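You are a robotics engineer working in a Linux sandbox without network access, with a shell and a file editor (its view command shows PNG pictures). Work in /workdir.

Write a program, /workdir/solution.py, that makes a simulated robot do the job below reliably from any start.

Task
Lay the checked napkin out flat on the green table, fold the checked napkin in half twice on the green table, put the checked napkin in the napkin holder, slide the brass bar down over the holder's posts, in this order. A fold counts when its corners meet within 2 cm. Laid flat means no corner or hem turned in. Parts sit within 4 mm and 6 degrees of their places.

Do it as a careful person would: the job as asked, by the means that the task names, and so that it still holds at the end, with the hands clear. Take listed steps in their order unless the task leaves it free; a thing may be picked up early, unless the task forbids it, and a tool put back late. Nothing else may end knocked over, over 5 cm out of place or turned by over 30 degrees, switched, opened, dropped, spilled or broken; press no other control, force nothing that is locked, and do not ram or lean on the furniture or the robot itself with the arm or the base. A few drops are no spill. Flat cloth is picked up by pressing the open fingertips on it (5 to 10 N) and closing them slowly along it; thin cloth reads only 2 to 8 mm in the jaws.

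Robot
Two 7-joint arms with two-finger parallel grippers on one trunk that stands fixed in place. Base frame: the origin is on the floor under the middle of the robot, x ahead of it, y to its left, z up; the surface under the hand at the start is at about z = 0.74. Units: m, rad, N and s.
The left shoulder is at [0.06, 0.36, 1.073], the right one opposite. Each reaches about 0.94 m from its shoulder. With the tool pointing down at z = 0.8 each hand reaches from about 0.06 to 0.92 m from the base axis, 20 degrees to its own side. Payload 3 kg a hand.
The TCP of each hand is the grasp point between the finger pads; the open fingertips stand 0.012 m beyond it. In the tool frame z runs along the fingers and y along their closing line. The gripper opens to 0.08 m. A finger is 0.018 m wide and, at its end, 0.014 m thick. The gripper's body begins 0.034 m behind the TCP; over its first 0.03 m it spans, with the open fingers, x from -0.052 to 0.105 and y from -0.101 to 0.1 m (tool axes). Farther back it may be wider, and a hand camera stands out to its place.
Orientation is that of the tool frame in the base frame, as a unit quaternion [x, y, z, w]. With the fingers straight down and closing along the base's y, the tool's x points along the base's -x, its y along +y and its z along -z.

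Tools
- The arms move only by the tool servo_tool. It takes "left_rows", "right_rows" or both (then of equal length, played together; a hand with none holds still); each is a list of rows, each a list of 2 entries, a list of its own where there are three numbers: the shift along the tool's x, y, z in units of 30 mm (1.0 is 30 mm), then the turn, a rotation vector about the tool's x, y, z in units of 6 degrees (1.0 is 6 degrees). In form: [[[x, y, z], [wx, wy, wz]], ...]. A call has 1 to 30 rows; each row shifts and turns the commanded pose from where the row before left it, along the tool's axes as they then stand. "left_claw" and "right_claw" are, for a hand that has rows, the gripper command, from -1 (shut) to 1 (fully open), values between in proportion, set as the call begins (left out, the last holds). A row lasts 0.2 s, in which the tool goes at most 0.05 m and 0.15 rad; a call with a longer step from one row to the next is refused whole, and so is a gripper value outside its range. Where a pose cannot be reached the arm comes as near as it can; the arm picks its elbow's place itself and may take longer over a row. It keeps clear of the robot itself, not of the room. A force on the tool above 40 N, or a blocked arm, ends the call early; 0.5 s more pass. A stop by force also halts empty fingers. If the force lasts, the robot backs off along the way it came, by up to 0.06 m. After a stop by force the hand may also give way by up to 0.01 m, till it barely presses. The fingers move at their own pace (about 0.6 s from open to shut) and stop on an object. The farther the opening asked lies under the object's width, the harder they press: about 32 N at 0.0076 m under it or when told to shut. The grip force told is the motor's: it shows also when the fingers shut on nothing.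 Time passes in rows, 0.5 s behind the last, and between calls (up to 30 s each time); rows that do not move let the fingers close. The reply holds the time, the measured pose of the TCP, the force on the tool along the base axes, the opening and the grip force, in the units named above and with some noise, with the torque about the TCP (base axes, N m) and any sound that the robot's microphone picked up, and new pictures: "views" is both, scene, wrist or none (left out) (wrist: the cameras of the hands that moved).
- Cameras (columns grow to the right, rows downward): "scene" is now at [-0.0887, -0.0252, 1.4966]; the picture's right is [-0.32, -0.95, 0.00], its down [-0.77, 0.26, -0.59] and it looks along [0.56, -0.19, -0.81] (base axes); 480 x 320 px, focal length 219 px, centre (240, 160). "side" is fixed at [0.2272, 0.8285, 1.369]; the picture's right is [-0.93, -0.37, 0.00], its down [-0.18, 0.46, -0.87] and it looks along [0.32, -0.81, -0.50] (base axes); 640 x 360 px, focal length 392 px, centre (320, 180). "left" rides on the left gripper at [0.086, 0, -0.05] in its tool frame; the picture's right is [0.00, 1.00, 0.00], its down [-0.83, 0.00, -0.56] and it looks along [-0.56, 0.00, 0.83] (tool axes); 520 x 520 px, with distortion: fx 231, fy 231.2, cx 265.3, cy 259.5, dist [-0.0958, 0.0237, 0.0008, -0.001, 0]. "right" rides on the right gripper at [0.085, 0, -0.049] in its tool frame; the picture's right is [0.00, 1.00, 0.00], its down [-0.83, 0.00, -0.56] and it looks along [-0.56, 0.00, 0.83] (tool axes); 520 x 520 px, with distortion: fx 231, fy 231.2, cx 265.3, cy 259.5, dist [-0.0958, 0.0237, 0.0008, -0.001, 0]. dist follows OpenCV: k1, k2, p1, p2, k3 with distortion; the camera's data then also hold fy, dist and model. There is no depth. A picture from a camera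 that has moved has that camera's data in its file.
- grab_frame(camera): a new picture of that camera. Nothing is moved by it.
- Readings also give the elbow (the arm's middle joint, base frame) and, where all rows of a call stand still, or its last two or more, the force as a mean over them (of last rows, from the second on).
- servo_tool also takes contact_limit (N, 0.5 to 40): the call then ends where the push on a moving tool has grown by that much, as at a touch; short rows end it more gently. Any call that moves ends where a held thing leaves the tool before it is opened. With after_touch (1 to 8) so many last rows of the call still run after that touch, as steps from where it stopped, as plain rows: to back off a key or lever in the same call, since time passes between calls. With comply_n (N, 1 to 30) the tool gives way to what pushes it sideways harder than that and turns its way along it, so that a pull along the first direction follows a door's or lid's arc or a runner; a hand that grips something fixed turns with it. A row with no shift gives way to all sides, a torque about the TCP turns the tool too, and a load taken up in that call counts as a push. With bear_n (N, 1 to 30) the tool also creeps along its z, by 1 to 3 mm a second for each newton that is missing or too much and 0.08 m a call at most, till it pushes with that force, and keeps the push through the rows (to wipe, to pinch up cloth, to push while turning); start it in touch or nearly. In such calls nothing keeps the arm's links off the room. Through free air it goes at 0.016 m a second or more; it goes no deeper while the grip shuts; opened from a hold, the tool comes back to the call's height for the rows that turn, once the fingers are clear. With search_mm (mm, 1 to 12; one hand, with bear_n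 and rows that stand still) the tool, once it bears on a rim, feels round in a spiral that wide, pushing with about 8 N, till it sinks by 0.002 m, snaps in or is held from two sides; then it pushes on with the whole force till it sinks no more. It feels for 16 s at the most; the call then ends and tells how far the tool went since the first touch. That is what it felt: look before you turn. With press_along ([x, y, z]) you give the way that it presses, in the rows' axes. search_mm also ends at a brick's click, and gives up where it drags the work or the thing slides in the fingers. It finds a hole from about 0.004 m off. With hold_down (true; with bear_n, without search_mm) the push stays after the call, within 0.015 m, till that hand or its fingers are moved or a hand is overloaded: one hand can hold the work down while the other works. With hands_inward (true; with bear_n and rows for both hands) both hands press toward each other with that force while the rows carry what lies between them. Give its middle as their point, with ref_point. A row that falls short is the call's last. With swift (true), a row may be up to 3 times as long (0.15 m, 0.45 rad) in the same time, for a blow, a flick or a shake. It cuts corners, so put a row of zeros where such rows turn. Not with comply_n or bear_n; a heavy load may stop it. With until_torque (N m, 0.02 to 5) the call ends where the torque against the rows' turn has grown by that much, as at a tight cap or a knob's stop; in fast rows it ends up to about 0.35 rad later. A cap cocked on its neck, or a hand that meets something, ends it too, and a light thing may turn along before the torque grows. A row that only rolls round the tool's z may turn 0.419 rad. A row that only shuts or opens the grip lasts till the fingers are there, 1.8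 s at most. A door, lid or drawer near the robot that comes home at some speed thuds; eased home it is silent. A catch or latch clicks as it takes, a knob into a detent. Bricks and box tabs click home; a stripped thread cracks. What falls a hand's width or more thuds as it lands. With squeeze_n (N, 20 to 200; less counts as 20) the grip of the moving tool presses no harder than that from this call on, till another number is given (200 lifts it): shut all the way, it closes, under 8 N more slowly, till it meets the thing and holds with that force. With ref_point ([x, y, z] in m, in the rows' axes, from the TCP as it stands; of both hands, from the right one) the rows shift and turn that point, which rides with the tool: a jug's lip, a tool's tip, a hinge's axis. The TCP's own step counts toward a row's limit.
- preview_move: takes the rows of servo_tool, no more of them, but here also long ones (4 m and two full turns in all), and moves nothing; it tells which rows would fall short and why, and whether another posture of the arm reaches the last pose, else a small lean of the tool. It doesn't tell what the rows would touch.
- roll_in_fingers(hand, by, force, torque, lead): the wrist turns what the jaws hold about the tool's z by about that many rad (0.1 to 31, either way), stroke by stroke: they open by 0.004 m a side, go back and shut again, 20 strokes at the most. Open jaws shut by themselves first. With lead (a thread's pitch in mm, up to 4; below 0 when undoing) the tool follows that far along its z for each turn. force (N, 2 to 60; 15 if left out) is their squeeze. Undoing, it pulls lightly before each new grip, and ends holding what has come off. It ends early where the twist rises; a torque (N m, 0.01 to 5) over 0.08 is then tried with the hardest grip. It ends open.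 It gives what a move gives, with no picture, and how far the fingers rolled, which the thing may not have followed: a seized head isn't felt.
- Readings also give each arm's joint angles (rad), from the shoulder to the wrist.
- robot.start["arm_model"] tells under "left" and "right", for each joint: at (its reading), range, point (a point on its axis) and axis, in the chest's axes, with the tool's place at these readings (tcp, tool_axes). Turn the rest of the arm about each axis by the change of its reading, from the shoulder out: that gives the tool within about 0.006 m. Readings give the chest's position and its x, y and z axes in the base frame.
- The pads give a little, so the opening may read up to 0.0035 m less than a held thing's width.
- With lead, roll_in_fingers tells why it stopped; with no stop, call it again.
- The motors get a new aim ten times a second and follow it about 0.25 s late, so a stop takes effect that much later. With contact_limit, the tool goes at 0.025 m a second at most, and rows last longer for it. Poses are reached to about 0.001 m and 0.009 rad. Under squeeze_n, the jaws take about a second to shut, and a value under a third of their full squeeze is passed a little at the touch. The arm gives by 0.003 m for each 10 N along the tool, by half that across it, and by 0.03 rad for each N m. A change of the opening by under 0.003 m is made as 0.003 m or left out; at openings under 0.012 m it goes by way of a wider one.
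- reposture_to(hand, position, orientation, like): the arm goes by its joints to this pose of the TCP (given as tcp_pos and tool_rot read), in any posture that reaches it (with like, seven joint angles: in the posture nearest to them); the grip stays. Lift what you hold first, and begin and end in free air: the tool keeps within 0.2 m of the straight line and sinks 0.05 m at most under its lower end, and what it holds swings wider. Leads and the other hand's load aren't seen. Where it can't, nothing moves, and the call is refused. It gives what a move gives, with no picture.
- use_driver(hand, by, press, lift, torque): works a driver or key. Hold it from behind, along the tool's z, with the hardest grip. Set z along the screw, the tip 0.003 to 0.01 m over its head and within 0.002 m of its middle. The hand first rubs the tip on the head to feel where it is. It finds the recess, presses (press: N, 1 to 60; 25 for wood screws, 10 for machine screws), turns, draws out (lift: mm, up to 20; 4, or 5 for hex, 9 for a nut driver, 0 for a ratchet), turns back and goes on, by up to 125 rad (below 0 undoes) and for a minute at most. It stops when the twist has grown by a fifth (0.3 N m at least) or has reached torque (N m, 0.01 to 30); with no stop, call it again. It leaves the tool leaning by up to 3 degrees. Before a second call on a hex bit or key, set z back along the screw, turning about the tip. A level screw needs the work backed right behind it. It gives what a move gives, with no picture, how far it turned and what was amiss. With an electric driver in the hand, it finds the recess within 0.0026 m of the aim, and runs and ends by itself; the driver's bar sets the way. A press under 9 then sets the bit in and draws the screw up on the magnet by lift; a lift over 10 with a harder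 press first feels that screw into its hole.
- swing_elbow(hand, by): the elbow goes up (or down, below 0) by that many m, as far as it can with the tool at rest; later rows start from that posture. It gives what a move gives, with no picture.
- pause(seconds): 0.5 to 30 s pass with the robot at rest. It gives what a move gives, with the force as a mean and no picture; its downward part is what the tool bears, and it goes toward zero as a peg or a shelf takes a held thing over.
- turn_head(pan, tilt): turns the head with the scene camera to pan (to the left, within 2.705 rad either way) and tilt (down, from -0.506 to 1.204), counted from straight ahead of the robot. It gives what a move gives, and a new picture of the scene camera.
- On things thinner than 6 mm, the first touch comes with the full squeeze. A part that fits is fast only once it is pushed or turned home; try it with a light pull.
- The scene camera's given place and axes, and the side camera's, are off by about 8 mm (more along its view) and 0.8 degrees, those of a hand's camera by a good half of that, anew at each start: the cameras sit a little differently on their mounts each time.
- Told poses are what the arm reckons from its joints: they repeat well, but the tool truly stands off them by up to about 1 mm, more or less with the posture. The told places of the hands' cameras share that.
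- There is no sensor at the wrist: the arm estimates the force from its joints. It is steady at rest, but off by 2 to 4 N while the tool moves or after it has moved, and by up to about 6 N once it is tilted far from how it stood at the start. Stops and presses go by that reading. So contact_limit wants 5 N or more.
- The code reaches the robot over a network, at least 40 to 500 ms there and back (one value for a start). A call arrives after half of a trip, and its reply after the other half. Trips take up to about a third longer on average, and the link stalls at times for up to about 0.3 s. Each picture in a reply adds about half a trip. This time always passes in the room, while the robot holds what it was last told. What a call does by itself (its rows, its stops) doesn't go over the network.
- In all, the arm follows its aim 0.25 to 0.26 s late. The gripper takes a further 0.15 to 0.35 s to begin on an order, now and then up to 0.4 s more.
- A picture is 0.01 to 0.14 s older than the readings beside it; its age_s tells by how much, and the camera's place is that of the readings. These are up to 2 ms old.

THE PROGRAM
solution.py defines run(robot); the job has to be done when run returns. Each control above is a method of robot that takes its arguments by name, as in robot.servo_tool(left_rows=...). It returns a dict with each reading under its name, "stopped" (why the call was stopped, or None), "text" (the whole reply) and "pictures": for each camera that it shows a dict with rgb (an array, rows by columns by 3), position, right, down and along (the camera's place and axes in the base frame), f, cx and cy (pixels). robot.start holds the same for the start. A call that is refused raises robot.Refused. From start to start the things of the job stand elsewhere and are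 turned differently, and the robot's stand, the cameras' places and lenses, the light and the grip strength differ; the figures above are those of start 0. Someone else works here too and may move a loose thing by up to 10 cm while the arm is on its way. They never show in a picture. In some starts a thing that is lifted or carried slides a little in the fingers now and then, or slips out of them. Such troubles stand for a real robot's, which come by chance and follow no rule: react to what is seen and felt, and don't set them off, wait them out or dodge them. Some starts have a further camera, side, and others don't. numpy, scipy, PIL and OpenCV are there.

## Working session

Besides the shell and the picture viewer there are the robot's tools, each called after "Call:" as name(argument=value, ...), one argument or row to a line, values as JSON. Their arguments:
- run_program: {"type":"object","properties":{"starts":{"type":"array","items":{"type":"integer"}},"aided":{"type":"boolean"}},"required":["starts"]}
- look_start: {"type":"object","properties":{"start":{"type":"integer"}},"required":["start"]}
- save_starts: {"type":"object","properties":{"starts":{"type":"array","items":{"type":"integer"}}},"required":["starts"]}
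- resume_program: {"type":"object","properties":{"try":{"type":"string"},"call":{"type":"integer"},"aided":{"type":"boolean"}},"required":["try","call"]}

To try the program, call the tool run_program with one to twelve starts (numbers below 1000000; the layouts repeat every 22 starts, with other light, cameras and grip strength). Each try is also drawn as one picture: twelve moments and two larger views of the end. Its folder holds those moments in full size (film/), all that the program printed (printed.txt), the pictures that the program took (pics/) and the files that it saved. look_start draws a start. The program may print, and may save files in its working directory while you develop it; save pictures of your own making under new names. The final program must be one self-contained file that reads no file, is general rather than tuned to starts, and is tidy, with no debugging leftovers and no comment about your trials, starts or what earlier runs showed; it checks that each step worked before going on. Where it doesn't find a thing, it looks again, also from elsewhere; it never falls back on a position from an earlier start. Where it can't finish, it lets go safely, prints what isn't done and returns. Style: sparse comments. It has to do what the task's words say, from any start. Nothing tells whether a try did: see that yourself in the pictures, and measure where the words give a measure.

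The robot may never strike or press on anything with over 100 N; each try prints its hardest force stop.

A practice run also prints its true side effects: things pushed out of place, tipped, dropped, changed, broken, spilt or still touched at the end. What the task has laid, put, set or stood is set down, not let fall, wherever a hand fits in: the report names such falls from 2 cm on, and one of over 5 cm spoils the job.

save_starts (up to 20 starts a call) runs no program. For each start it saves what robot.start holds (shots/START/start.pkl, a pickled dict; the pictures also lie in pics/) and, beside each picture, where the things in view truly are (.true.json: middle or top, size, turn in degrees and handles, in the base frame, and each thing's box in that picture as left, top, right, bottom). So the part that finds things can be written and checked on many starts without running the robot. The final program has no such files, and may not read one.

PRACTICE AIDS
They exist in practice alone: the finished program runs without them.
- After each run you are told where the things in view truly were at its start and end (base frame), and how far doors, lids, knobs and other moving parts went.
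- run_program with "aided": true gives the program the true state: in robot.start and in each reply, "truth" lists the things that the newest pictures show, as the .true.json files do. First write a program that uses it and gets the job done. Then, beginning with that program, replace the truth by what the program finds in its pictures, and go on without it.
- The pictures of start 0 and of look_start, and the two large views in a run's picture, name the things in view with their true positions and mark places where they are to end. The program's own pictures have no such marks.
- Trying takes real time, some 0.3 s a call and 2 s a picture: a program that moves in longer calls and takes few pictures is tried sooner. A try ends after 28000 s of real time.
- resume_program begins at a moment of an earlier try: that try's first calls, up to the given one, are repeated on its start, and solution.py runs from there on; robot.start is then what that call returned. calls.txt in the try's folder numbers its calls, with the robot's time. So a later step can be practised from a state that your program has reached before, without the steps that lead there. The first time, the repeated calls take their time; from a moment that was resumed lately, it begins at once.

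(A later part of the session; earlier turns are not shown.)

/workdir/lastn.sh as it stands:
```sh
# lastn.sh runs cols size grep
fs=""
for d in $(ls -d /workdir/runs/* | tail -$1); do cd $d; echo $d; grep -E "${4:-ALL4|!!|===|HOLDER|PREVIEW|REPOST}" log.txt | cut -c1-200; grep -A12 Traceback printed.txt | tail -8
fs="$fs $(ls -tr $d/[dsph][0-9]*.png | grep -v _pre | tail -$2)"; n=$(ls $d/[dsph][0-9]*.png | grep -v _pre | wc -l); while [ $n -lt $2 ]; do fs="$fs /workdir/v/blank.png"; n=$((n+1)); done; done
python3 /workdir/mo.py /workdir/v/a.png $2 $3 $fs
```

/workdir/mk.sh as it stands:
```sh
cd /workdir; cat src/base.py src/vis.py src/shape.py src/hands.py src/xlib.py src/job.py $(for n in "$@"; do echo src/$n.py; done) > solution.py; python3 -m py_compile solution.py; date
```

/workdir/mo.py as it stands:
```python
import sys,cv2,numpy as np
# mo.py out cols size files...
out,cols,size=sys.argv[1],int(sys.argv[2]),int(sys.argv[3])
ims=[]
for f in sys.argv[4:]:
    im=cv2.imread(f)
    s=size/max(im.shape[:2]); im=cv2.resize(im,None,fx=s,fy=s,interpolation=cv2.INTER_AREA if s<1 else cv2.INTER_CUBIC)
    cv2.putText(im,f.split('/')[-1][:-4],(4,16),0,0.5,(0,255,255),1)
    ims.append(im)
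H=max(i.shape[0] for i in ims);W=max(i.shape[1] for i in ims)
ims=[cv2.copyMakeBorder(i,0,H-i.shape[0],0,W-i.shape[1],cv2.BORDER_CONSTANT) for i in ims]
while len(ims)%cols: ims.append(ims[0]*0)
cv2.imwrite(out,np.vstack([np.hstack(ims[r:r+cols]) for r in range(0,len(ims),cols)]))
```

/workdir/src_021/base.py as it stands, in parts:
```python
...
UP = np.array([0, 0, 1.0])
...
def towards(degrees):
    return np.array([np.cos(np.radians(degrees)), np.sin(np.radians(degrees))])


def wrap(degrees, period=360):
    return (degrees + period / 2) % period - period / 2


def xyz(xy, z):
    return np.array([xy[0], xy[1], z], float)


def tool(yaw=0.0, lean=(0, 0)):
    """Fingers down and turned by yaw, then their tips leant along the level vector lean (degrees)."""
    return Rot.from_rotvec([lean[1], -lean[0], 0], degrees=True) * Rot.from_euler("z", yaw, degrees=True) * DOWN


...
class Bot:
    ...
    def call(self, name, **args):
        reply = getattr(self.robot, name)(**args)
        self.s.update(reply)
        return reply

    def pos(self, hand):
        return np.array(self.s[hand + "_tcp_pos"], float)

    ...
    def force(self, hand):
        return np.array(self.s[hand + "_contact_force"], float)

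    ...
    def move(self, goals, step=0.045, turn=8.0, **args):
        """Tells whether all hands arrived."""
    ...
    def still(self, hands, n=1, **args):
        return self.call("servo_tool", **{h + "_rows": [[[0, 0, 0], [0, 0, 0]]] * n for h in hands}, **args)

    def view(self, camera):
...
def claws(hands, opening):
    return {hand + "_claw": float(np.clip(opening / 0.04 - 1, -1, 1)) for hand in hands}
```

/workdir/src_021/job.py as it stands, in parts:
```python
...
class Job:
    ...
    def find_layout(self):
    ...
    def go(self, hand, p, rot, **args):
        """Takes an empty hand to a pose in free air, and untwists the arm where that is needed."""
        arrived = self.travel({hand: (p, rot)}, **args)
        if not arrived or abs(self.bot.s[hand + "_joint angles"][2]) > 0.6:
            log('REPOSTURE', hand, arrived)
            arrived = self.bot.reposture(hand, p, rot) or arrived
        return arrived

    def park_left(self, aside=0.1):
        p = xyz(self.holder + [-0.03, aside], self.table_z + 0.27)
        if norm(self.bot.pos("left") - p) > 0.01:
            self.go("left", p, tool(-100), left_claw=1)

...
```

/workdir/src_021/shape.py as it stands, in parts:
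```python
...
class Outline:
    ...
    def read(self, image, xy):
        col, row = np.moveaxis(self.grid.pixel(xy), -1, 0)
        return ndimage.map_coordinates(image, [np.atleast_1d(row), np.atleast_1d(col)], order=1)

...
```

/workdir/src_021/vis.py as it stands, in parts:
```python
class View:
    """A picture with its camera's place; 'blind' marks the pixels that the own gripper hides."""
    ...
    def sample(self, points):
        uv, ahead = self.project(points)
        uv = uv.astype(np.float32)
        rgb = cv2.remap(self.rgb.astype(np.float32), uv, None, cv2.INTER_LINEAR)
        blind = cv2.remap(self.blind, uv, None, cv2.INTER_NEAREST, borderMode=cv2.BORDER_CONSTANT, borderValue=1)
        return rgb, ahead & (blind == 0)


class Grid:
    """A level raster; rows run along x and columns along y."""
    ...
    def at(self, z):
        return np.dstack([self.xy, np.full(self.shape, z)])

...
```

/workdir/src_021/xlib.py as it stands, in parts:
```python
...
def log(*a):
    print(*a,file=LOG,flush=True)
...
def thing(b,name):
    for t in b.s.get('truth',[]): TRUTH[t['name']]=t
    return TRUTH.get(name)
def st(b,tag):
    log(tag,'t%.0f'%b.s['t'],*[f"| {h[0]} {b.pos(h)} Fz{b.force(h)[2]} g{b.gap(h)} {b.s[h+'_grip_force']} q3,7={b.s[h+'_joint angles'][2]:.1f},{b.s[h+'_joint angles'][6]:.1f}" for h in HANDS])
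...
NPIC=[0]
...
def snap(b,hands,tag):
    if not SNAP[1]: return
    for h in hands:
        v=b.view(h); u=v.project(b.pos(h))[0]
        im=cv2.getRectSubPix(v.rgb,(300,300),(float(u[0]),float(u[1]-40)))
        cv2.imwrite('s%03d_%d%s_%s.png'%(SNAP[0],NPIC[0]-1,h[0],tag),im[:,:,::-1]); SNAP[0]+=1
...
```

```bash
cd /workdir; sh lastn.sh 3 8 200
```

```text
/workdir/runs/041_start2
=== VARIANT hang(j,*plough(j,sh,.055),end=-.055)
=== STOW True [array([ 0.44 , -0.319]), array([ 0.504, -0.432])] 0.12990549729549294
   ALL4 bear [-7. -5.  0.] [21.  6.  0.] [ 4.  0. 14.] max 30 top 0.762 | F12 g0.0584 0 | F9 g0.0588 0
   ALL4 shut [-7. -6.  0.] [19.  5.  0.] [-0. -1. 14.] max 28 top 0.775 | F10 g0.0035 43 | F11 g0.0038 43
   ALL4 over [ 2. -2. -8.] [ 11.  10. -15.] [25.  6.  6.] max 26 top 1.017 | F3 g0.0035 43 | F2 g0.0038 43
   ALL4 laid [-4. -4. -1.] [19. 10. -1.] [ 2.  3. 13.] max 27 top 0.804 | F3 g0.0035 43 | F2 g0.0038 43
REPOSTURE right True
   ALL4 end [-4. -4.  0.] [19. 10.  0.] [ 3.  4. 14.] max 27 top 0.782 | F3 g0.0801 0 | F1 g0.0801 0
/workdir/runs/042_start2
=== VARIANT hang(j,*plough(j,sh,.072),end=-.045)
=== STOW True [array([ 0.448, -0.315]), array([ 0.512, -0.428])] 0.129905497295493
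   ALL4 bear [-7. -5.  0.] [21.  6.  0.] [ 4.  0. 14.] max 30 top 0.762 | F10 g0.0756 0 | F9 g0.0759 0
   ALL4 shut [-8. -7.  0.] [20.  6.  0.] [ 1.  1. 14.] max 30 top 0.78 | F8 g0.0049 43 | F10 g0.0063 22
   ALL4 over [-3. -8. -4.] [ 10.   2. -16.] [25.  1.  5.] max 29 top 1.023 | F2 g0.0049 43 | F1 g0.0038 43
   ALL4 laid [-6. -7.  1.] [33. 18.  0.] [21. 12. 12.] max 46 top 0.809 | F3 g0.0049 44 | F3 g0.0038 43
REPOSTURE right True
   ALL4 end [-7. -8.  1.] [33. 18.  0.] [21. 11. 11.] max 48 top 0.797 | F3 g0.0798 0 | F1 g0.0801 0
/workdir/runs/043_start2
=== VARIANT ramp(j,*plough(j,to_far(j,sh),.034))
   !! 16 servo_tool 694.7 right hand out of reach, approached as far as the arm can: row 5 (row 5: the arm is stretched; short by 0.02 m and 0.052 rad)
REPOSTURE right False
   ALL4 far [-7. -6.  0.] [21.  4.  0.] [ 5. -1. 14.] max 30 top 0.762 | F3 g0.0794 0 | F1 g0.0801 0
HOLDER left [0.627 0.044] 17
HOLDER right [ 0.636 -0.085] 17
=== STOW True [array([0.627, 0.044]), array([ 0.636, -0.085])] 0.12983619723013373
   ALL4 bear [-7. -7.  0.] [21.  6.  0.] [ 5. -1. 14.] max 30 top 0.762 | F11 g0.0381 0 | F8 g0.0374 0
   ALL4 shut [-7. -6.  0.] [19.  6.  0.] [ 1.  0. 14.] max 28 top 0.765 | F10 g0.0042 5 | F10 g0.0038 13
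   ALL4 ramp [-4. -6.  2.] [ 8. 25. -4.] [-6. 22. 22.] max 33 top 0.817 | F4 g0.0042 6 | F1 g0.0032 11
   ALL4 laid [-6. -7.  1.] [11. 26.  3.] [-5. 24. 15.] max 37 top 0.791 | F3 g0.0042 5 | F2 g0.0032 11
REPOSTURE right True
   ALL4 end [-6. -7.  1.] [11. 26.  3.] [-5. 24. 15.] max 37 top 0.787 | F3 g0.0798 0 | F3 g0.0801 0
```

View /workdir/v/a.png

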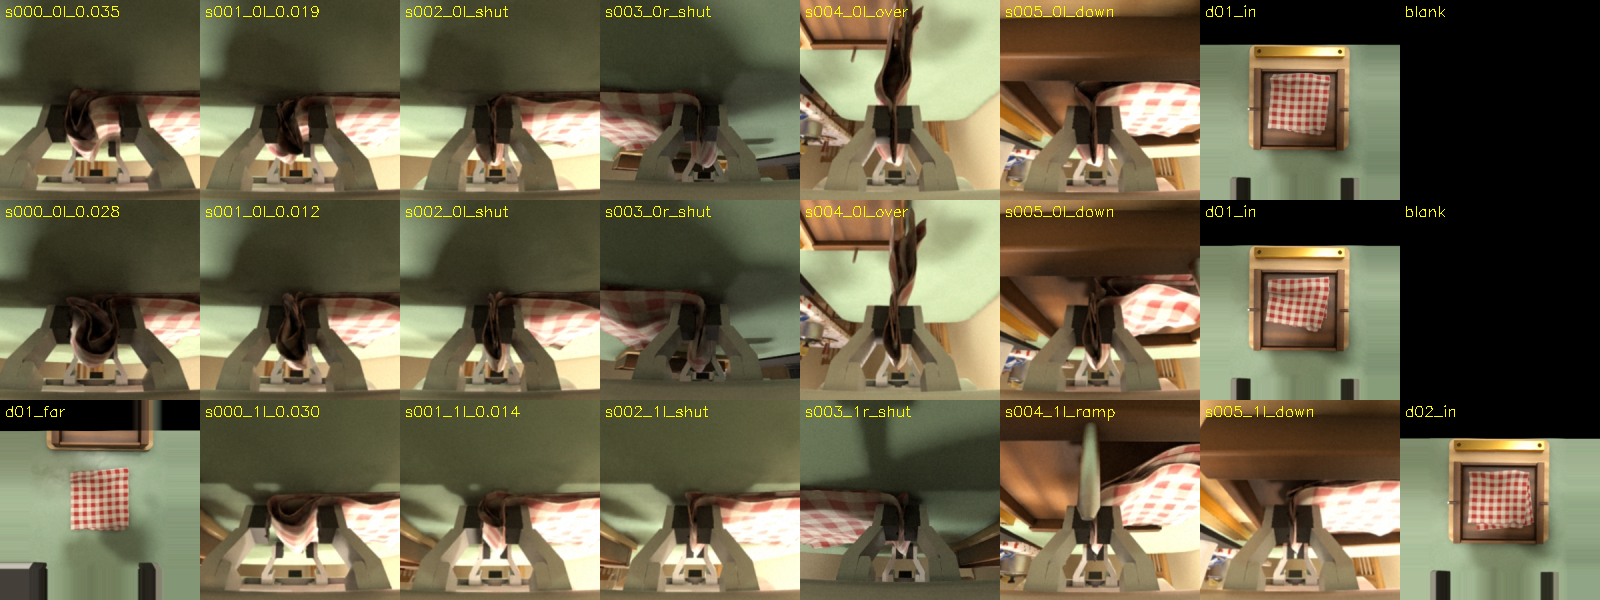

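```bash
cd /workdir && python3 -c "
import json,glob
f=sorted(glob.glob('shots/2/pics/*scene*.true.json'))[0]; print(open(f).read()[:2500])
import cv2; print(cv2.__version__, hasattr(cv2,'SIFT_create'))
import pickle; s=pickle.load(open('shots/2/start.pkl','rb')); print(s.keys())
"
cat > src/e20.py <<'EOF'
import pickle
def shoot(j,hand,xy,height,yaw,tilt=0):
    b=j.bot; rot=tool(yaw,(tilt-16)*towards(yaw))
    ok=j.go(hand,xyz(xy,.74+height)-rot.apply([.086,0,-.05]),rot,**claws([hand],.08))
    pic=b.call('grab_frame',camera=hand)['pictures'][hand]
    pickle.dump(dict(pic=pic,tcp=b.pos(hand),rot=b.rot(hand).as_quat(),truth=b.s.get('truth'),hand=hand,ok=ok),open('v%02d.pkl'%NPIC[0],'wb')); NPIC[0]+=1; st(b,'shot %s'%ok)
def run(robot):
    j=Job(robot); b=j.bot; b.view('scene'); j.find_layout(); h=j.holder
    bar=thing(b,'brass bar'); log(bar); log([t for t in b.s['truth'] if 'holder' in t['name']])
    j.park_left(.4)
    c=h+[-.05,0]
    shoot(j,'right',c,.3,180); shoot(j,'right',c+[0,-.1],.36,90,10); shoot(j,'right',c,.3,0)
    p=np.array(bar['centre']); a=wrap(bar.get('turn',bar.get('yaw',-90))-90,180)+90
    shoot(j,'right',p[:2],.24,a)
    rot=tool(a); H=['right']
    j.go('right',xyz(p,.84),rot,**claws(H,.05)); st(b,'over'); snap(b,H,'over'); log(thing(b,'brass bar'))
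    b.move({'right':(xyz(p,.7645),rot)},step=.02); st(b,'down')
    b.still(H,1,**claws(H,0)); st(b,'shut'); snap(b,H,'shut')
    b.move({'right':[(xyz(p,.87),rot),(xyz(h,.87),tool(90)),(xyz(h,.838),tool(90))]},step=.03); st(b,'above'); snap(b,H,'above'); log(thing(b,'brass bar'))
    shoot(j,'left',h+[.17,.1],.25,-150,45)
    k=int(abs(b.s['left_joint angles'][0])*1e4+abs(p[1])*1e3)%4; off=[(0,0),(.002,0),(0,.003),(.003,.003)][k]; log('offset',off)
    b.move({'right':(xyz(h+off,.836),None)})
    b.move({'right':(xyz(h+off,.77),None)},step=.005,contact_limit=8); st(b,'touch'); log(b.force('right'),b.s['right_torque'])
    if b.pos('right')[2]>.81:
        b.still(H,3,bear_n=8,search_mm=6); st(b,'search')
        b.move({'right':(xyz(b.pos('right'),.77),None)},step=.005,contact_limit=8); st(b,'touch2')
    b.still(H,1,**claws(H,.05)); b.move({'right':(b.pos('right')+.08*UP,None)}); j.park_left(.4)
    shoot(j,'right',h,.3,0); log(thing(b,'brass bar'))
EOF
sh mk.sh bench e20
```

```text
{"time_s": 0.0, "things": [{"name": "checked napkin", "centre": [0.547, -0.731, 0.76], "corners": [[0.65, -0.701, 0.741], [0.492, -0.62, 0.741], [0.436, -0.756, 0.744], [0.571, -0.814, 0.75]], "top_z": 0.796, "own_corners": [[0.65, -0.701, 0.741], [0.567, -0.777, 0.741], [0.573, -0.781, 0.778], [0.492, -0.62, 0.741]], "lies_open": 0.26, "box": [320, 82, 361, 122]}, {"name": "green table", "top": [0.596, -0.3, 0.74], "size": [1.16, 0.762], "yaw": -90.0}, {"name": "napkin holder", "top": [0.442, -0.02, 0.756], "size": [0.206, 0.206], "yaw": -90.0}, {"name": "brass bar", "centre": [0.277, -0.02, 0.757], "size": [0.258, 0.026, 0.014], "yaw": -90.0, "tilt": 0, "foot_top_z": [0.75, 0.764], "box": [166, 183, 242, 214]}, {"name": "napkin holder", "centre": [0.442, -0.02, 0.784], "size": [0.25, 0.226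, 0.068], "yaw": -90.0, "tilt": 0, "foot_top_z": [0.75, 0.818], "box": [155, 128, 235, 196]}, {"name": "slim maple board", "centre": [0.405, -0.02, 0.745], "size": [0.3, 0.31, 0.01], "yaw": -90.0, "tilt": 0, "foot_top_z": [0.74, 0.75], "box": [151, 130, 247, 219]}]}
4.12.0 True
dict_keys(['stopped', 'text', 't', 'left_tcp_pos', 'left_tool_rot', 'left_contact_force', 'left_torque', 'left_finger_gap', 'left_grip_force', 'left_joint angles', 'left_elbow', 'right_tcp_pos', 'right_tool_rot', 'right_contact_force', 'right_torque', 'right_finger_gap', 'right_grip_force', 'right_joint angles', 'right_elbow', 'chest position', 'chest axes', 'head pan, tilt', 'pictures', 'arm_model'])
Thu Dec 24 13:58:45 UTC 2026
```

Call:
run_program(
  starts=[0,1,2,3,4,5,6,7,8,9,10,11],
  aided=true,
)

```text
start 0: the program ran to its end; ended at 47 s after 26 calls; force stops 0; side effects: none; picture: runs/044_start0/film.png
truly, at the start (base frame, m): checked napkin middle [0.598, -0.769, 0.763], its own corners [[0.69, -0.733, 0.741], [0.639, -0.831, 0.746], [0.643, -0.822, 0.763], [0.462, -0.673, 0.743]], 22% lying open; green table top [0.646, -0.3, 0.74], turned -90.0 degrees; napkin holder top [0.492, -0.02, 0.756], turned -90.0 degrees; brass bar middle [0.327, -0.02, 0.757], turned -90.0 degrees; napkin holder middle [0.492, -0.02, 0.784], turned -90.0 degrees; slim maple board middle [0.455, -0.02, 0.745], turned -90.0 degrees
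truly, at the end (base frame, m): checked napkin middle [0.598, -0.769, 0.763], its own corners [[0.69, -0.733, 0.741], [0.639, -0.831, 0.746], [0.643, -0.822, 0.763], [0.462, -0.673, 0.743]], 22% lying open; green table top [0.646, -0.3, 0.74], turned -90.0 degrees; napkin holder top [0.492, -0.02, 0.756], turned -90.0 degrees; brass bar middle [0.492, -0.019, 0.781], turned -90.0 degrees; napkin holder middle [0.492, -0.02, 0.784], turned -90.0 degrees; slim maple board middle [0.455, -0.02, 0.745], turned -90.0 degrees

start 1: the program ran to its end; ended at 44 s after 26 calls; force stops 0; side effects: none; picture: runs/044_start1/film.png
truly, at the start (base frame, m): checked napkin middle [0.519, -0.756, 0.76], its own corners [[0.61, -0.705, 0.741], [0.564, -0.824, 0.752], [0.56, -0.811, 0.757], [0.453, -0.69, 0.741]], 25% lying open; green table top [0.596, -0.35, 0.74], turned -90.0 degrees; napkin holder top [0.442, -0.07, 0.756], turned -90.0 degrees; brass bar middle [0.277, -0.07, 0.757], turned -90.0 degrees; napkin holder middle [0.442, -0.07, 0.784], turned -90.0 degrees; slim maple board middle [0.405, -0.07, 0.745], turned -90.0 degrees
truly, at the end (base frame, m): checked napkin middle [0.519, -0.756, 0.76], its own corners [[0.61, -0.705, 0.741], [0.564, -0.824, 0.752], [0.56, -0.811, 0.757], [0.453, -0.69, 0.741]], 25% lying open; green table top [0.596, -0.35, 0.74], turned -90.0 degrees; napkin holder top [0.442, -0.07, 0.756], turned -90.0 degrees; brass bar middle [0.443, -0.097, 0.8], turned -90.0 degrees; napkin holder middle [0.442, -0.07, 0.784], turned -90.0 degrees; slim maple board middle [0.405, -0.07, 0.745], turned -90.0 degrees

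start 2: the program ran to its end; ended at 55 s after 28 calls; force stops 0; side effects: none; picture: runs/044_start2/film.png
truly, at the start (base frame, m): checked napkin middle [0.547, -0.731, 0.76], its own corners [[0.65, -0.701, 0.741], [0.567, -0.777, 0.741], [0.573, -0.781, 0.778], [0.492, -0.62, 0.741]], 26% lying open; green table top [0.596, -0.3, 0.74], turned -90.0 degrees; napkin holder top [0.442, -0.02, 0.756], turned -90.0 degrees; brass bar middle [0.277, -0.02, 0.757], turned -90.0 degrees; napkin holder middle [0.442, -0.02, 0.784], turned -90.0 degrees; slim maple board middle [0.405, -0.02, 0.745], turned -90.0 degrees
truly, at the end (base frame, m): checked napkin middle [0.547, -0.731, 0.76], its own corners [[0.65, -0.701, 0.741], [0.567, -0.777, 0.741], [0.573, -0.781, 0.778], [0.492, -0.62, 0.741]], 26% lying open; green table top [0.596, -0.3, 0.74], turned -90.0 degrees; napkin holder top [0.442, -0.02, 0.756], turned -90.0 degrees; brass bar middle [0.441, -0.019, 0.781], turned -90.0 degrees; napkin holder middle [0.442, -0.02, 0.784], turned -90.0 degrees; slim maple board middle [0.405, -0.02, 0.745], turned -90.0 degrees

start 3: the program ran to its end; ended at 46 s after 26 calls; force stops 0; side effects: none; picture: runs/044_start3/film.png
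truly, at the start (base frame, m): checked napkin middle [0.598, -0.76, 0.76], its own corners [[0.698, -0.708, 0.741], [0.639, -0.82, 0.741], [0.624, -0.823, 0.756], [0.471, -0.656, 0.741]], 29% lying open; green table top [0.596, -0.3, 0.74], turned -90.0 degrees; napkin holder top [0.442, -0.02, 0.756], turned -90.0 degrees; brass bar middle [0.277, -0.02, 0.757], turned -90.0 degrees; napkin holder middle [0.442, -0.02, 0.784], turned -90.0 degrees; slim maple board middle [0.405, -0.02, 0.745], turned -90.0 degrees
truly, at the end (base frame, m): checked napkin middle [0.598, -0.76, 0.76], its own corners [[0.698, -0.708, 0.741], [0.639, -0.82, 0.741], [0.624, -0.823, 0.756], [0.471, -0.656, 0.741]], 29% lying open; green table top [0.596, -0.3, 0.74], turned -90.0 degrees; napkin holder top [0.442, -0.02, 0.756], turned -90.0 degrees; brass bar middle [0.442, -0.02, 0.781], turned -90.0 degrees; napkin holder middle [0.442, -0.02, 0.784], turned -90.0 degrees; slim maple board middle [0.405, -0.02, 0.745], turned -90.0 degrees

start 4: the program ran to its end; ended at 51 s after 29 calls; force stops 1, the hardest at 40 N; side effects: none; picture: runs/044_start4/film.png
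truly, at the start (base frame, m): checked napkin middle [0.512, -0.759, 0.76], its own corners [[0.605, -0.699, 0.741], [0.573, -0.81, 0.742], [0.557, -0.847, 0.756], [0.433, -0.661, 0.741]], 26% lying open; green table top [0.596, -0.35, 0.74], turned -90.0 degrees; napkin holder top [0.442, -0.07, 0.756], turned -90.0 degrees; brass bar middle [0.258, 0.023, 0.757], turned -99.0 degrees; napkin holder middle [0.442, -0.07, 0.784], turned -90.0 degrees; slim maple board middle [0.405, -0.07, 0.745], turned -90.0 degrees
truly, at the end (base frame, m): checked napkin middle [0.512, -0.759, 0.76], its own corners [[0.605, -0.699, 0.741], [0.573, -0.81, 0.742], [0.557, -0.847, 0.756], [0.433, -0.661, 0.741]], 26% lying open; green table top [0.596, -0.35, 0.74], turned -90.0 degrees; napkin holder top [0.443, -0.07, 0.756], turned -90.0 degrees; brass bar middle [0.443, -0.068, 0.781], turned -90.0 degrees; napkin holder middle [0.443, -0.07, 0.784], turned -90.0 degrees; slim maple board middle [0.405, -0.07, 0.745], turned -90.0 degrees

start 5: the program ran to its end; ended at 45 s after 26 calls; force stops 0; side effects: none; picture: runs/044_start5/film.png
truly, at the start (base frame, m): checked napkin middle [0.522, -0.798, 0.762], its own corners [[0.618, -0.765, 0.741], [0.561, -0.866, 0.741], [0.542, -0.876, 0.783], [0.425, -0.684, 0.741]], 27% lying open; green table top [0.596, -0.35, 0.74], turned -90.0 degrees; napkin holder top [0.442, -0.07, 0.756], turned -90.0 degrees; brass bar middle [0.277, -0.07, 0.757], turned -90.0 degrees; napkin holder middle [0.442, -0.07, 0.784], turned -90.0 degrees; slim maple board middle [0.405, -0.07, 0.745], turned -90.0 degrees
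truly, at the end (base frame, m): checked napkin middle [0.522, -0.798, 0.762], its own corners [[0.618, -0.765, 0.741], [0.561, -0.866, 0.741], [0.542, -0.876, 0.783], [0.425, -0.684, 0.741]], 27% lying open; green table top [0.596, -0.35, 0.74], turned -90.0 degrees; napkin holder top [0.442, -0.07, 0.756], turned -90.0 degrees; brass bar middle [0.443, -0.07, 0.781], turned -90.0 degrees; napkin holder middle [0.442, -0.07, 0.784], turned -90.0 degrees; slim maple board middle [0.405, -0.07, 0.745], turned -90.0 degrees

start 6: the program ran to its end; ended at 63 s after 28 calls; force stops 0; side effects: none; picture: runs/044_start6/film.png
truly, at the start (base frame, m): checked napkin middle [0.574, -0.739, 0.761], its own corners [[0.666, -0.684, 0.743], [0.623, -0.794, 0.74], [0.603, -0.833, 0.766], [0.486, -0.656, 0.741]], 23% lying open; green table top [0.646, -0.3, 0.74], turned -90.0 degrees; napkin holder top [0.492, -0.02, 0.756], turned -90.0 degrees; brass bar middle [0.315, 0.0, 0.757], turned -94.0 degrees; napkin holder middle [0.492, -0.02, 0.784], turned -90.0 degrees; slim maple board middle [0.455, -0.02, 0.745], turned -90.0 degrees
truly, at the end (base frame, m): checked napkin middle [0.574, -0.739, 0.761], its own corners [[0.666, -0.684, 0.743], [0.623, -0.794, 0.74], [0.603, -0.833, 0.766], [0.486, -0.656, 0.741]], 23% lying open; green table top [0.646, -0.3, 0.74], turned -90.0 degrees; napkin holder top [0.488, -0.015, 0.756], turned -90.0 degrees; brass bar middle [0.487, -0.013, 0.781], turned -90.0 degrees; napkin holder middle [0.488, -0.015, 0.784], turned -90.0 degrees; slim maple board middle [0.455, -0.02, 0.745], turned -90.0 degrees

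start 7: the program ran to its end; ended at 52 s after 28 calls; force stops 0; side effects: none; picture: runs/044_start7/film.png
truly, at the start (base frame, m): checked napkin middle [0.591, -0.734, 0.761], its own corners [[0.691, -0.693, 0.741], [0.62, -0.771, 0.74], [0.615, -0.762, 0.786], [0.457, -0.628, 0.741]], 29% lying open; green table top [0.596, -0.3, 0.74], turned -90.0 degrees; napkin holder top [0.442, -0.02, 0.756], turned -90.0 degrees; brass bar middle [0.267, 0.074, 0.757], turned -103.0 degrees; napkin holder middle [0.442, -0.02, 0.784], turned -90.0 degrees; slim maple board middle [0.405, -0.02, 0.745], turned -90.0 degrees
truly, at the end (base frame, m): checked napkin middle [0.591, -0.734, 0.761], its own corners [[0.691, -0.693, 0.741], [0.62, -0.771, 0.74], [0.615, -0.762, 0.786], [0.457, -0.628, 0.741]], 29% lying open; green table top [0.596, -0.3, 0.74], turned -90.0 degrees; napkin holder top [0.442, -0.02, 0.756], turned -90.0 degrees; brass bar middle [0.44, -0.019, 0.781], turned -90.0 degrees; napkin holder middle [0.442, -0.02, 0.784], turned -90.0 degrees; slim maple board middle [0.405, -0.02, 0.745], turned -90.0 degrees

start 8: the program ran to its end; ended at 44 s after 26 calls; force stops 0; side effects: none; picture: runs/044_start8/film.png
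truly, at the start (base frame, m): checked napkin middle [0.583, -0.72, 0.763], its own corners [[0.674, -0.669, 0.741], [0.669, -0.782, 0.741], [0.634, -0.823, 0.755], [0.493, -0.645, 0.741]], 27% lying open; green table top [0.646, -0.3, 0.74], turned -90.0 degrees; napkin holder top [0.492, -0.02, 0.756], turned -90.0 degrees; brass bar middle [0.327, -0.02, 0.757], turned -90.0 degrees; napkin holder middle [0.492, -0.02, 0.784], turned -90.0 degrees; slim maple board middle [0.455, -0.02, 0.745], turned -90.0 degrees
truly, at the end (base frame, m): checked napkin middle [0.583, -0.72, 0.763], its own corners [[0.674, -0.669, 0.741], [0.669, -0.782, 0.741], [0.634, -0.823, 0.755], [0.493, -0.645, 0.741]], 27% lying open; green table top [0.646, -0.3, 0.74], turned -90.0 degrees; napkin holder top [0.492, -0.02, 0.756], turned -90.0 degrees; brass bar middle [0.492, 0.02, 0.802], turned -90.0 degrees; napkin holder middle [0.492, -0.02, 0.784], turned -90.0 degrees; slim maple board middle [0.455, -0.02, 0.745], turned -90.0 degrees

start 9: the program ran to its end; ended at 54 s after 28 calls; force stops 1, the hardest at 40 N; side effects: none; picture: runs/044_start9/film.png
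truly, at the start (base frame, m): checked napkin middle [0.631, -0.789, 0.763], its own corners [[0.723, -0.776, 0.747], [0.648, -0.866, 0.741], [0.667, -0.858, 0.761], [0.587, -0.676, 0.741]], 21% lying open; green table top [0.596, -0.35, 0.74], turned -90.0 degrees; napkin holder top [0.442, -0.07, 0.756], turned -90.0 degrees; brass bar middle [0.277, -0.07, 0.757], turned -90.0 degrees; napkin holder middle [0.442, -0.07, 0.784], turned -90.0 degrees; slim maple board middle [0.405, -0.07, 0.745], turned -90.0 degrees
truly, at the end (base frame, m): checked napkin middle [0.631, -0.789, 0.763], its own corners [[0.723, -0.776, 0.747], [0.648, -0.866, 0.741], [0.667, -0.858, 0.761], [0.587, -0.676, 0.741]], 21% lying open; green table top [0.596, -0.35, 0.74], turned -90.0 degrees; napkin holder top [0.442, -0.064, 0.756], turned -90.0 degrees; brass bar middle [0.442, -0.063, 0.781], turned -90.0 degrees; napkin holder middle [0.442, -0.064, 0.784], turned -90.0 degrees; slim maple board middle [0.405, -0.07, 0.745], turned -90.0 degrees

start 10: the program ran to its end; ended at 47 s after 26 calls; force stops 0; side effects: none; picture: runs/044_start10/film.png
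truly, at the start (base frame, m): checked napkin middle [0.623, -0.721, 0.76], its own corners [[0.719, -0.656, 0.741], [0.673, -0.779, 0.757], [0.659, -0.769, 0.754], [0.512, -0.626, 0.741]], 28% lying open; green table top [0.646, -0.3, 0.74], turned -90.0 degrees; napkin holder top [0.492, -0.02, 0.756], turned -90.0 degrees; brass bar middle [0.316, 0.005, 0.757], turned -76.0 degrees; napkin holder middle [0.492, -0.02, 0.784], turned -90.0 degrees; slim maple board middle [0.455, -0.02, 0.745], turned -90.0 degrees
truly, at the end (base frame, m): checked napkin middle [0.623, -0.721, 0.76], its own corners [[0.719, -0.656, 0.741], [0.673, -0.779, 0.757], [0.659, -0.769, 0.754], [0.512, -0.626, 0.741]], 28% lying open; green table top [0.646, -0.3, 0.74], turned -90.0 degrees; napkin holder top [0.492, -0.02, 0.756], turned -90.0 degrees; brass bar middle [0.493, -0.019, 0.781], turned -90.0 degrees; napkin holder middle [0.492, -0.02, 0.784], turned -90.0 degrees; slim maple board middle [0.455, -0.02, 0.745], turned -90.0 degrees

start 11: the program ran to its end; ended at 52 s after 27 calls; force stops 0; side effects: none; picture: runs/044_start11/film.png
truly, at the start (base frame, m): checked napkin middle [0.56, -0.775, 0.759], its own corners [[0.645, -0.724, 0.741], [0.623, -0.835, 0.761], [0.604, -0.877, 0.741], [0.488, -0.697, 0.741]], 27% lying open; green table top [0.596, -0.35, 0.74], turned -90.0 degrees; napkin holder top [0.442, -0.07, 0.756], turned -90.0 degrees; brass bar middle [0.277, -0.07, 0.757], turned -90.0 degrees; napkin holder middle [0.442, -0.07, 0.784], turned -90.0 degrees; slim maple board middle [0.405, -0.07, 0.745], turned -90.0 degrees
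truly, at the end (base frame, m): checked napkin middle [0.56, -0.775, 0.759], its own corners [[0.645, -0.724, 0.741], [0.623, -0.835, 0.761], [0.604, -0.877, 0.741], [0.488, -0.697, 0.741]], 27% lying open; green table top [0.596, -0.35, 0.74], turned -90.0 degrees; napkin holder top [0.442, -0.069, 0.756], turned -90.0 degrees; brass bar middle [0.442, -0.067, 0.781], turned -90.0 degrees; napkin holder middle [0.442, -0.069, 0.784], turned -90.0 degrees; slim maple board middle [0.405, -0.07, 0.745], turned -90.0 degrees
```

```bash
cd /workdir; for d in runs/044_start{0,1,2,3}; do echo $d; grep -E "^(down|shut|touch|search|offset|   !!|REPOST)" $d/log.txt | sed 's/| l [^|]*//' | cut -c1-260;  grep -A12 Traceback $d/printed.txt | tail -8; done
python3 - <<'EOF'
import pickle,cv2,glob,numpy as np
ims=[]
for s in (2,3):
    ims.append(np.hstack([pickle.load(open(f,'rb'))['pic']['rgb'][:,:,::-1] for f in [f'/workdir/runs/044_start{s}/v0{i}.pkl' for i in (2,3,4)]]))
cv2.imwrite('/workdir/v/a.png',np.vstack(ims))
EOF
```

```text
runs/044_start0
down t25 | r [ 0.328 -0.021  0.764] Fz1.9 g0.0499 0.1 q3,7=0.2,-0.4
shut t27 | r [ 0.327 -0.021  0.765] Fz0.3 g0.0257 32.3 q3,7=0.2,-0.4
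offset (0, 0)
   !! 21 servo_tool 37.6 stopped in row 12 (right hand): the force on the tool changed by as much as was asked; the commanded pose now lies on the row's line, as far along as the tool got
touch t38 | r [ 0.492 -0.019  0.789] Fz-1.7 g0.0257 32.3 q3,7=0.2,-0.7
runs/044_start1
down t24 | r [ 0.277 -0.07   0.765] Fz1.4 g0.0501 0.1 q3,7=0.1,-0.3
shut t25 | r [ 0.277 -0.07   0.765] Fz1.0 g0.0258 23.6 q3,7=0.1,-0.3
offset (0, 0.003)
   !! 21 servo_tool 35.0 stopped in row 10 (right hand): the force on the tool changed by as much as was asked; the commanded pose now lies on the row's line, as far along as the tool got
touch t35 | r [ 0.443 -0.067  0.8  ] Fz0.7 g0.0258 23.7 q3,7=0.3,-0.7
runs/044_start2
down t26 | r [ 0.278 -0.02   0.764] Fz1.1 g0.05 0.0 q3,7=0.2,-0.2
shut t28 | r [ 0.278 -0.021  0.764] Fz1.4 g0.0255 42.9 q3,7=0.2,-0.2
offset (0, 0.003)
   !! 21 servo_tool 37.7 stopped in row 3 (right hand): the force on the tool changed by as much as was asked; the commanded pose now lies on the row's line, as far along as the tool got
touch t38 | r [ 0.442 -0.017  0.832] Fz0.4 g0.0255 43.3 q3,7=0.3,-0.7
   !! 22 servo_tool 44.0 the right tool went since the first touch: [-0.0012, -0.0029, -0.0438] / stopped in row 3 (right hand): it sank and bears again, or is held from two sides; the commanded pose is now the measured one
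search t44 | r [ 0.441 -0.019  0.788] Fz-0.4 g0.0255 43.3 q3,7=0.3,-0.6
   !! 23 servo_tool 45.2 stopped in row 2 (right hand): the force on the tool changed by as much as was asked; the commanded pose now lies on the row's line, as far along as the tool got
touch2 t45 | r [ 0.441 -0.019  0.788] Fz-0.1 g0.0255 43.4 q3,7=0.3,-0.6
runs/044_start3
down t25 | r [ 0.277 -0.021  0.764] Fz-0.6 g0.0499 0.0 q3,7=0.2,-0.3
shut t26 | r [ 0.277 -0.021  0.764] Fz0.7 g0.0257 26.0 q3,7=0.2,-0.3
offset (0, 0)
   !! 21 servo_tool 36.9 stopped in row 13 (right hand): the force on the tool changed by as much as was asked; the commanded pose now lies on the row's line, as far along as the tool got
touch t37 | r [ 0.442 -0.02   0.789] Fz0.8 g0.0257 25.5 q3,7=0.2,-0.7
```

View /workdir/v/a.png

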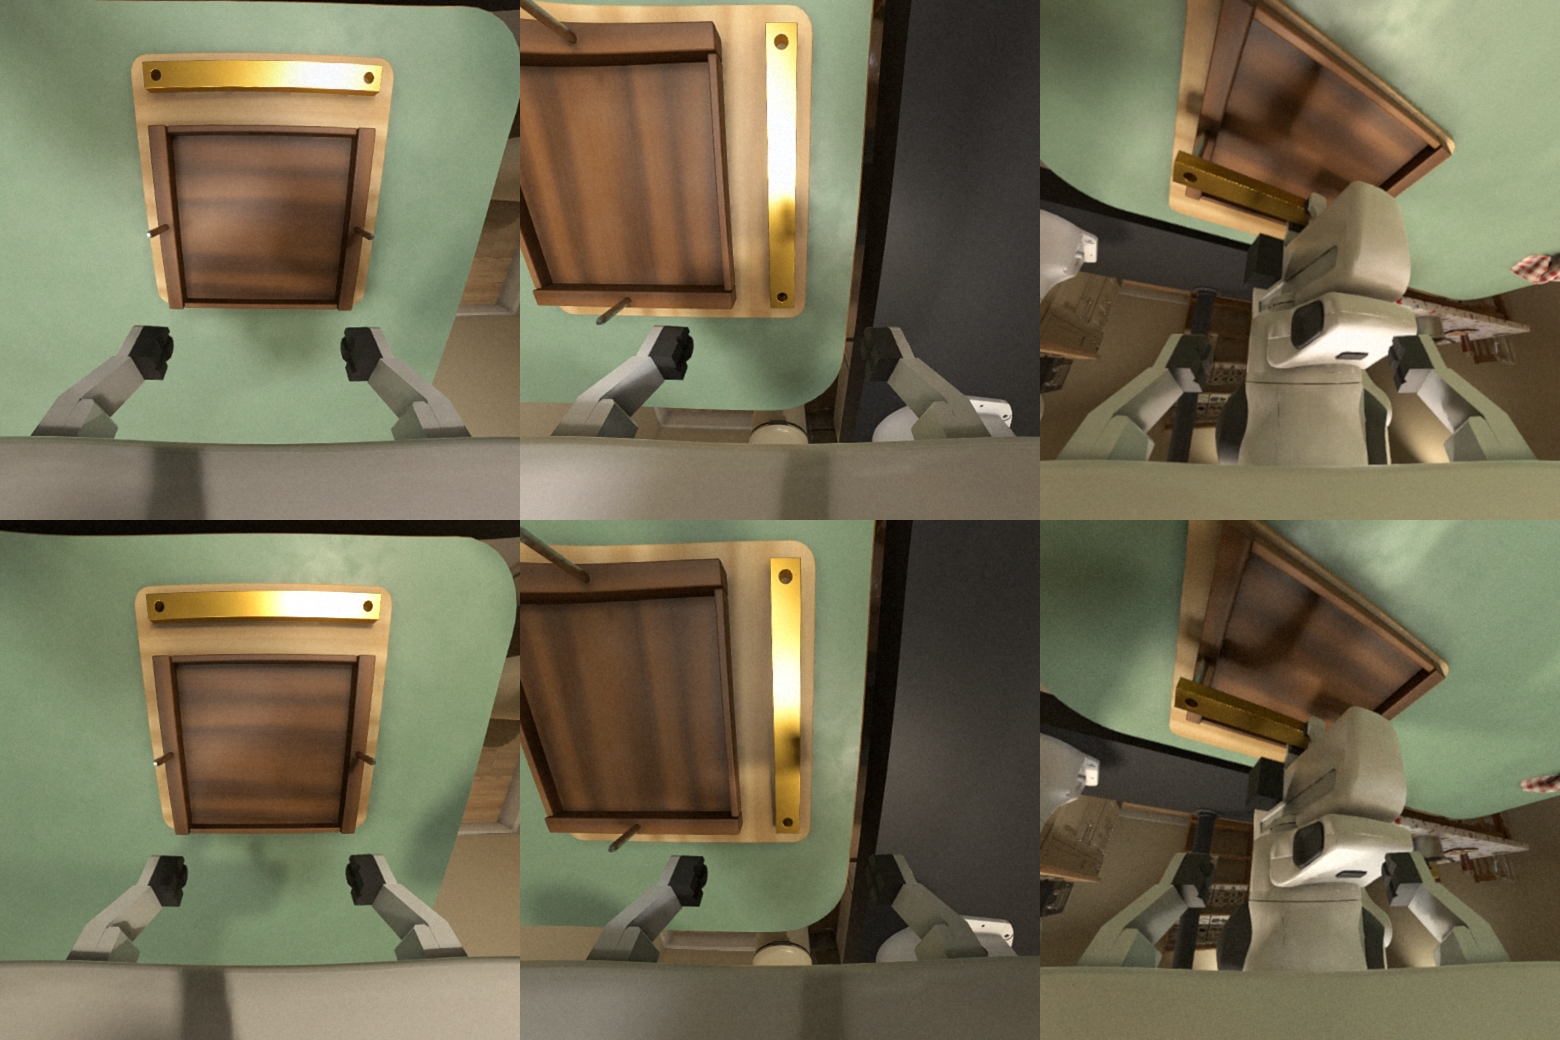

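```bash
cd /workdir && for s in 1 8 4 6 9; do d=runs/044_start$s; echo $d; grep -E "^(\{|shut|touch|search|offset|   !!)" $d/log.txt | sed "s/| l [^|]*//; s/'name': 'brass bar', //; s/'size.*'yaw'/yaw/; s/'foot.*//; s/the commanded pose.*//; s/q3.*//" | cut -c1-170; done; python3 mo.py v/a.png 6 250 runs/044_start{1,8}/s0*.png
```

```text
runs/044_start1
{'centre': [0.277, -0.07, 0.757], yaw: -90.0, 'tilt': 0, 
{'centre': [0.277, -0.07, 0.757], yaw: -90.0, 'tilt': 0, 
shut t25 | r [ 0.277 -0.07   0.765] Fz1.0 g0.0258 23.6 
{'centre': [0.441, -0.1, 0.83], yaw: -90.0, 'tilt': 0, 
offset (0, 0.003)
   !! 21 servo_tool 35.0 stopped in row 10 (right hand): the force on the tool changed by as much as was asked; 
touch t35 | r [ 0.443 -0.067  0.8  ] Fz0.7 g0.0258 23.7 
{'centre': [0.443, -0.097, 0.8], yaw: -90.0, 'tilt': 17, 
runs/044_start8
{'centre': [0.327, -0.02, 0.757], yaw: -90.0, 'tilt': 0, 
{'centre': [0.327, -0.02, 0.757], yaw: -90.0, 'tilt': 0, 
shut t25 | r [ 0.327 -0.02   0.764] Fz1.6 g0.0259 25.2 
{'centre': [0.492, 0.021, 0.831], yaw: -90.0, 'tilt': 0, 
offset (0, 0)
   !! 21 servo_tool 35.1 stopped in row 11 (right hand): the force on the tool changed by as much as was asked; 
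touch t35 | r [ 0.492 -0.02   0.797] Fz-2.4 g0.0258 25.5 
{'centre': [0.492, 0.02, 0.802], yaw: -90.0, 'tilt': 18, 
runs/044_start4
{'centre': [0.258, 0.023, 0.757], yaw: -99.0, 'tilt': 0, 
{'centre': [0.258, 0.023, 0.757], yaw: -99.0, 'tilt': 0, 
shut t25 | r [0.257 0.023 0.764] Fz-0.1 g0.0256 38.2 
{'centre': [0.443, -0.07, 0.832], yaw: -90.0, 'tilt': 0, 
offset (0.003, 0.003)
   !! 21 servo_tool 34.4 stopped in row 3 (right hand): the force on the tool changed by as much as was asked; 
touch t34 | r [ 0.445 -0.067  0.831] Fz-0.7 g0.0256 38.0 
   !! 22 servo_tool 39.7 the right tool went since the first touch: [-0.0019, -0.0016, -0.0424] / stopped in row 3 (right hand): it sank and bears again, or is held from 
search t40 | r [ 0.443 -0.068  0.788] Fz-2.4 g0.0256 38.6 
   !! 23 servo_tool 40.8 stopped in row 2 (right hand): the force on the tool changed by as much as was asked; 
touch2 t41 | r [ 0.443 -0.068  0.788] Fz1.3 g0.0256 38.1 
   !! 26 servo_tool 44.3 stopped in row 3 (right hand): the force on the tool passed its limit at 40 N (the readings are from after the stop); 
{'centre': [0.443, -0.068, 0.781], yaw: -90.0, 'tilt': 0, 
runs/044_start6
{'centre': [0.315, 0.0, 0.757], yaw: -94.0, 'tilt': 0, 
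{'centre': [0.315, 0.0, 0.757], yaw: -94.0, 'tilt': 0, 
shut t25 | r [0.315 0.    0.763] Fz-0.2 g0.0258 24.3 
{'centre': [0.492, -0.019, 0.832], yaw: -90.0, 'tilt': 1, 
offset (0, 0.003)
   !! 21 servo_tool 34.3 stopped in row 7 (right hand): the force on the tool changed by as much as was asked; 
touch t34 | r [ 0.492 -0.017  0.815] Fz-0.2 g0.0258 23.6 
   !! 22 servo_tool 53.1 the right tool went since the first touch: [-0.0046, 0.0043, -0.0045]
search t53 | r [ 0.487 -0.012  0.783] Fz4.2 g0.0258 24.3 
   !! 23 servo_tool 54.1 stopped in row 2 (right hand): the force on the tool changed by as much as was asked; 
touch2 t54 | r [ 0.487 -0.012  0.783] Fz2.1 g0.0258 24.4 
{'centre': [0.487, -0.013, 0.781], yaw: -90.0, 'tilt': 0, 
runs/044_start9
{'centre': [0.277, -0.07, 0.757], yaw: -90.0, 'tilt': 0, 
{'centre': [0.277, -0.07, 0.757], yaw: -90.0, 'tilt': 0, 
shut t27 | r [ 0.277 -0.07   0.764] Fz-1.3 g0.0258 28.6 
{'centre': [0.442, -0.07, 0.831], yaw: -90.0, 'tilt': 0, 
offset (0, 0.003)
   !! 21 servo_tool 35.7 stopped in row 4 (right hand): the force on the tool changed by as much as was asked; 
touch t36 | r [ 0.442 -0.068  0.828] Fz-2.6 g0.0258 28.1 
   !! 22 servo_tool 43.7 the right tool went since the first touch: [-0.0016, 0.0035, 0.0] / stopped in row 3 (right hand): the force on the tool passed its limit at 40 N
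search t44 | r [ 0.441 -0.063  0.788] Fz-0.4 g0.0258 28.5 
   !! 23 servo_tool 44.7 stopped in row 2 (right hand): the force on the tool changed by as much as was asked; 
touch2 t45 | r [ 0.441 -0.063  0.788] Fz-0.7 g0.0258 27.7 
{'centre': [0.442, -0.063, 0.781], yaw: -90.0, 'tilt': 0, 
```

View /workdir/v/a.png

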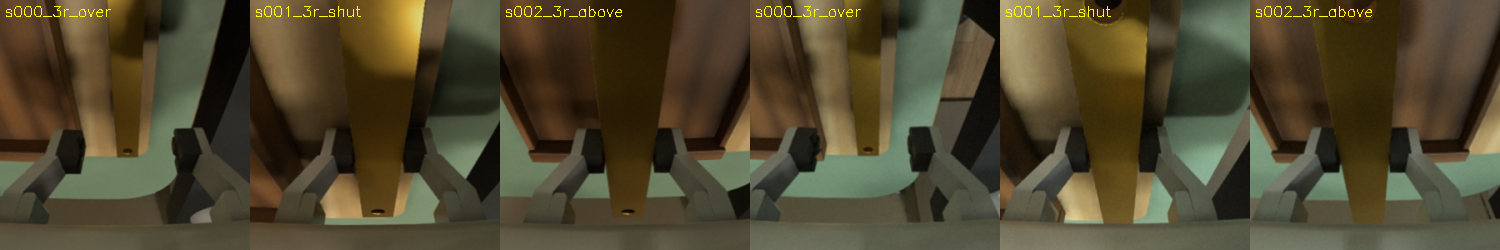

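```bash
cd /workdir && cat > lv.py <<'EOF'
import pickle,glob
exec(open('/workdir/src/base.py').read()); exec(open('/workdir/src/vis.py').read())
def load(f):
    d=pickle.load(open(f,'rb')); v=View(d['pic'],d['tcp'],Rot.from_quat(d['rot'])); v.d=d
    v.T={t['name']:t for t in d['truth'] or []}; return v
EOF
python3 - <<'EOF'
exec(open('/workdir/lv.py').read())
ims=[]
for s in range(12):
    v=load(f'runs/044_start{s}/v02.pkl'); h=np.array(v.T['napkin holder']['centre'])
    g=Grid(h[:2]+[-.04,0],(.38,.38),.0015); rgb,seen=v.sample(g.at(.774)); ims.append(rgb.astype(np.uint8)[:,:,::-1])
    print(s,v.K[0,0],v.K[1,2],v.dist)
top=np.vstack([np.hstack(ims[:6]),np.hstack(ims[6:])])
big=[]
for i in (0,2):
    v=load(f'runs/044_start3/v0{i}.pkl'); h=np.array(v.T['napkin holder']['centre'])
    g=Grid(h[:2]+[0,-.09],(.26,.12),.0005); rgb,seen=v.sample(g.at(.774)); big.append(np.rot90(rgb.astype(np.uint8)[:,:,::-1]))
v=load('runs/044_start3/v03.pkl'); big.append(cv2.resize(v.rgb[200:344,60:346,::-1],(top.shape[1]-1040,240),interpolation=cv2.INTER_CUBIC))
cv2.imwrite('v/a.png',np.vstack([top,np.hstack(big)]))
EOF
```

```text
0 231.0 259.5 [-0.0958  0.0237  0.0008 -0.001   0.    ]
1 231.0 259.5 [-0.0958  0.0237  0.0008 -0.001   0.    ]
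2 231.0 259.5 [-0.0958  0.0237  0.0008 -0.001   0.    ]
3 231.0 259.5 [-0.0958  0.0237  0.0008 -0.001   0.    ]
4 231.0 259.5 [-0.0958  0.0237  0.0008 -0.001   0.    ]
5 231.0 259.5 [-0.0958  0.0237  0.0008 -0.001   0.    ]
6 231.0 259.5 [-0.0958  0.0237  0.0008 -0.001   0.    ]
7 231.0 259.5 [-0.0958  0.0237  0.0008 -0.001   0.    ]
8 231.0 259.5 [-0.0958  0.0237  0.0008 -0.001   0.    ]
9 231.0 259.5 [-0.0958  0.0237  0.0008 -0.001   0.    ]
10 231.0 259.5 [-0.0958  0.0237  0.0008 -0.001   0.    ]
11 231.0 259.5 [-0.0958  0.0237  0.0008 -0.001   0.    ]
```

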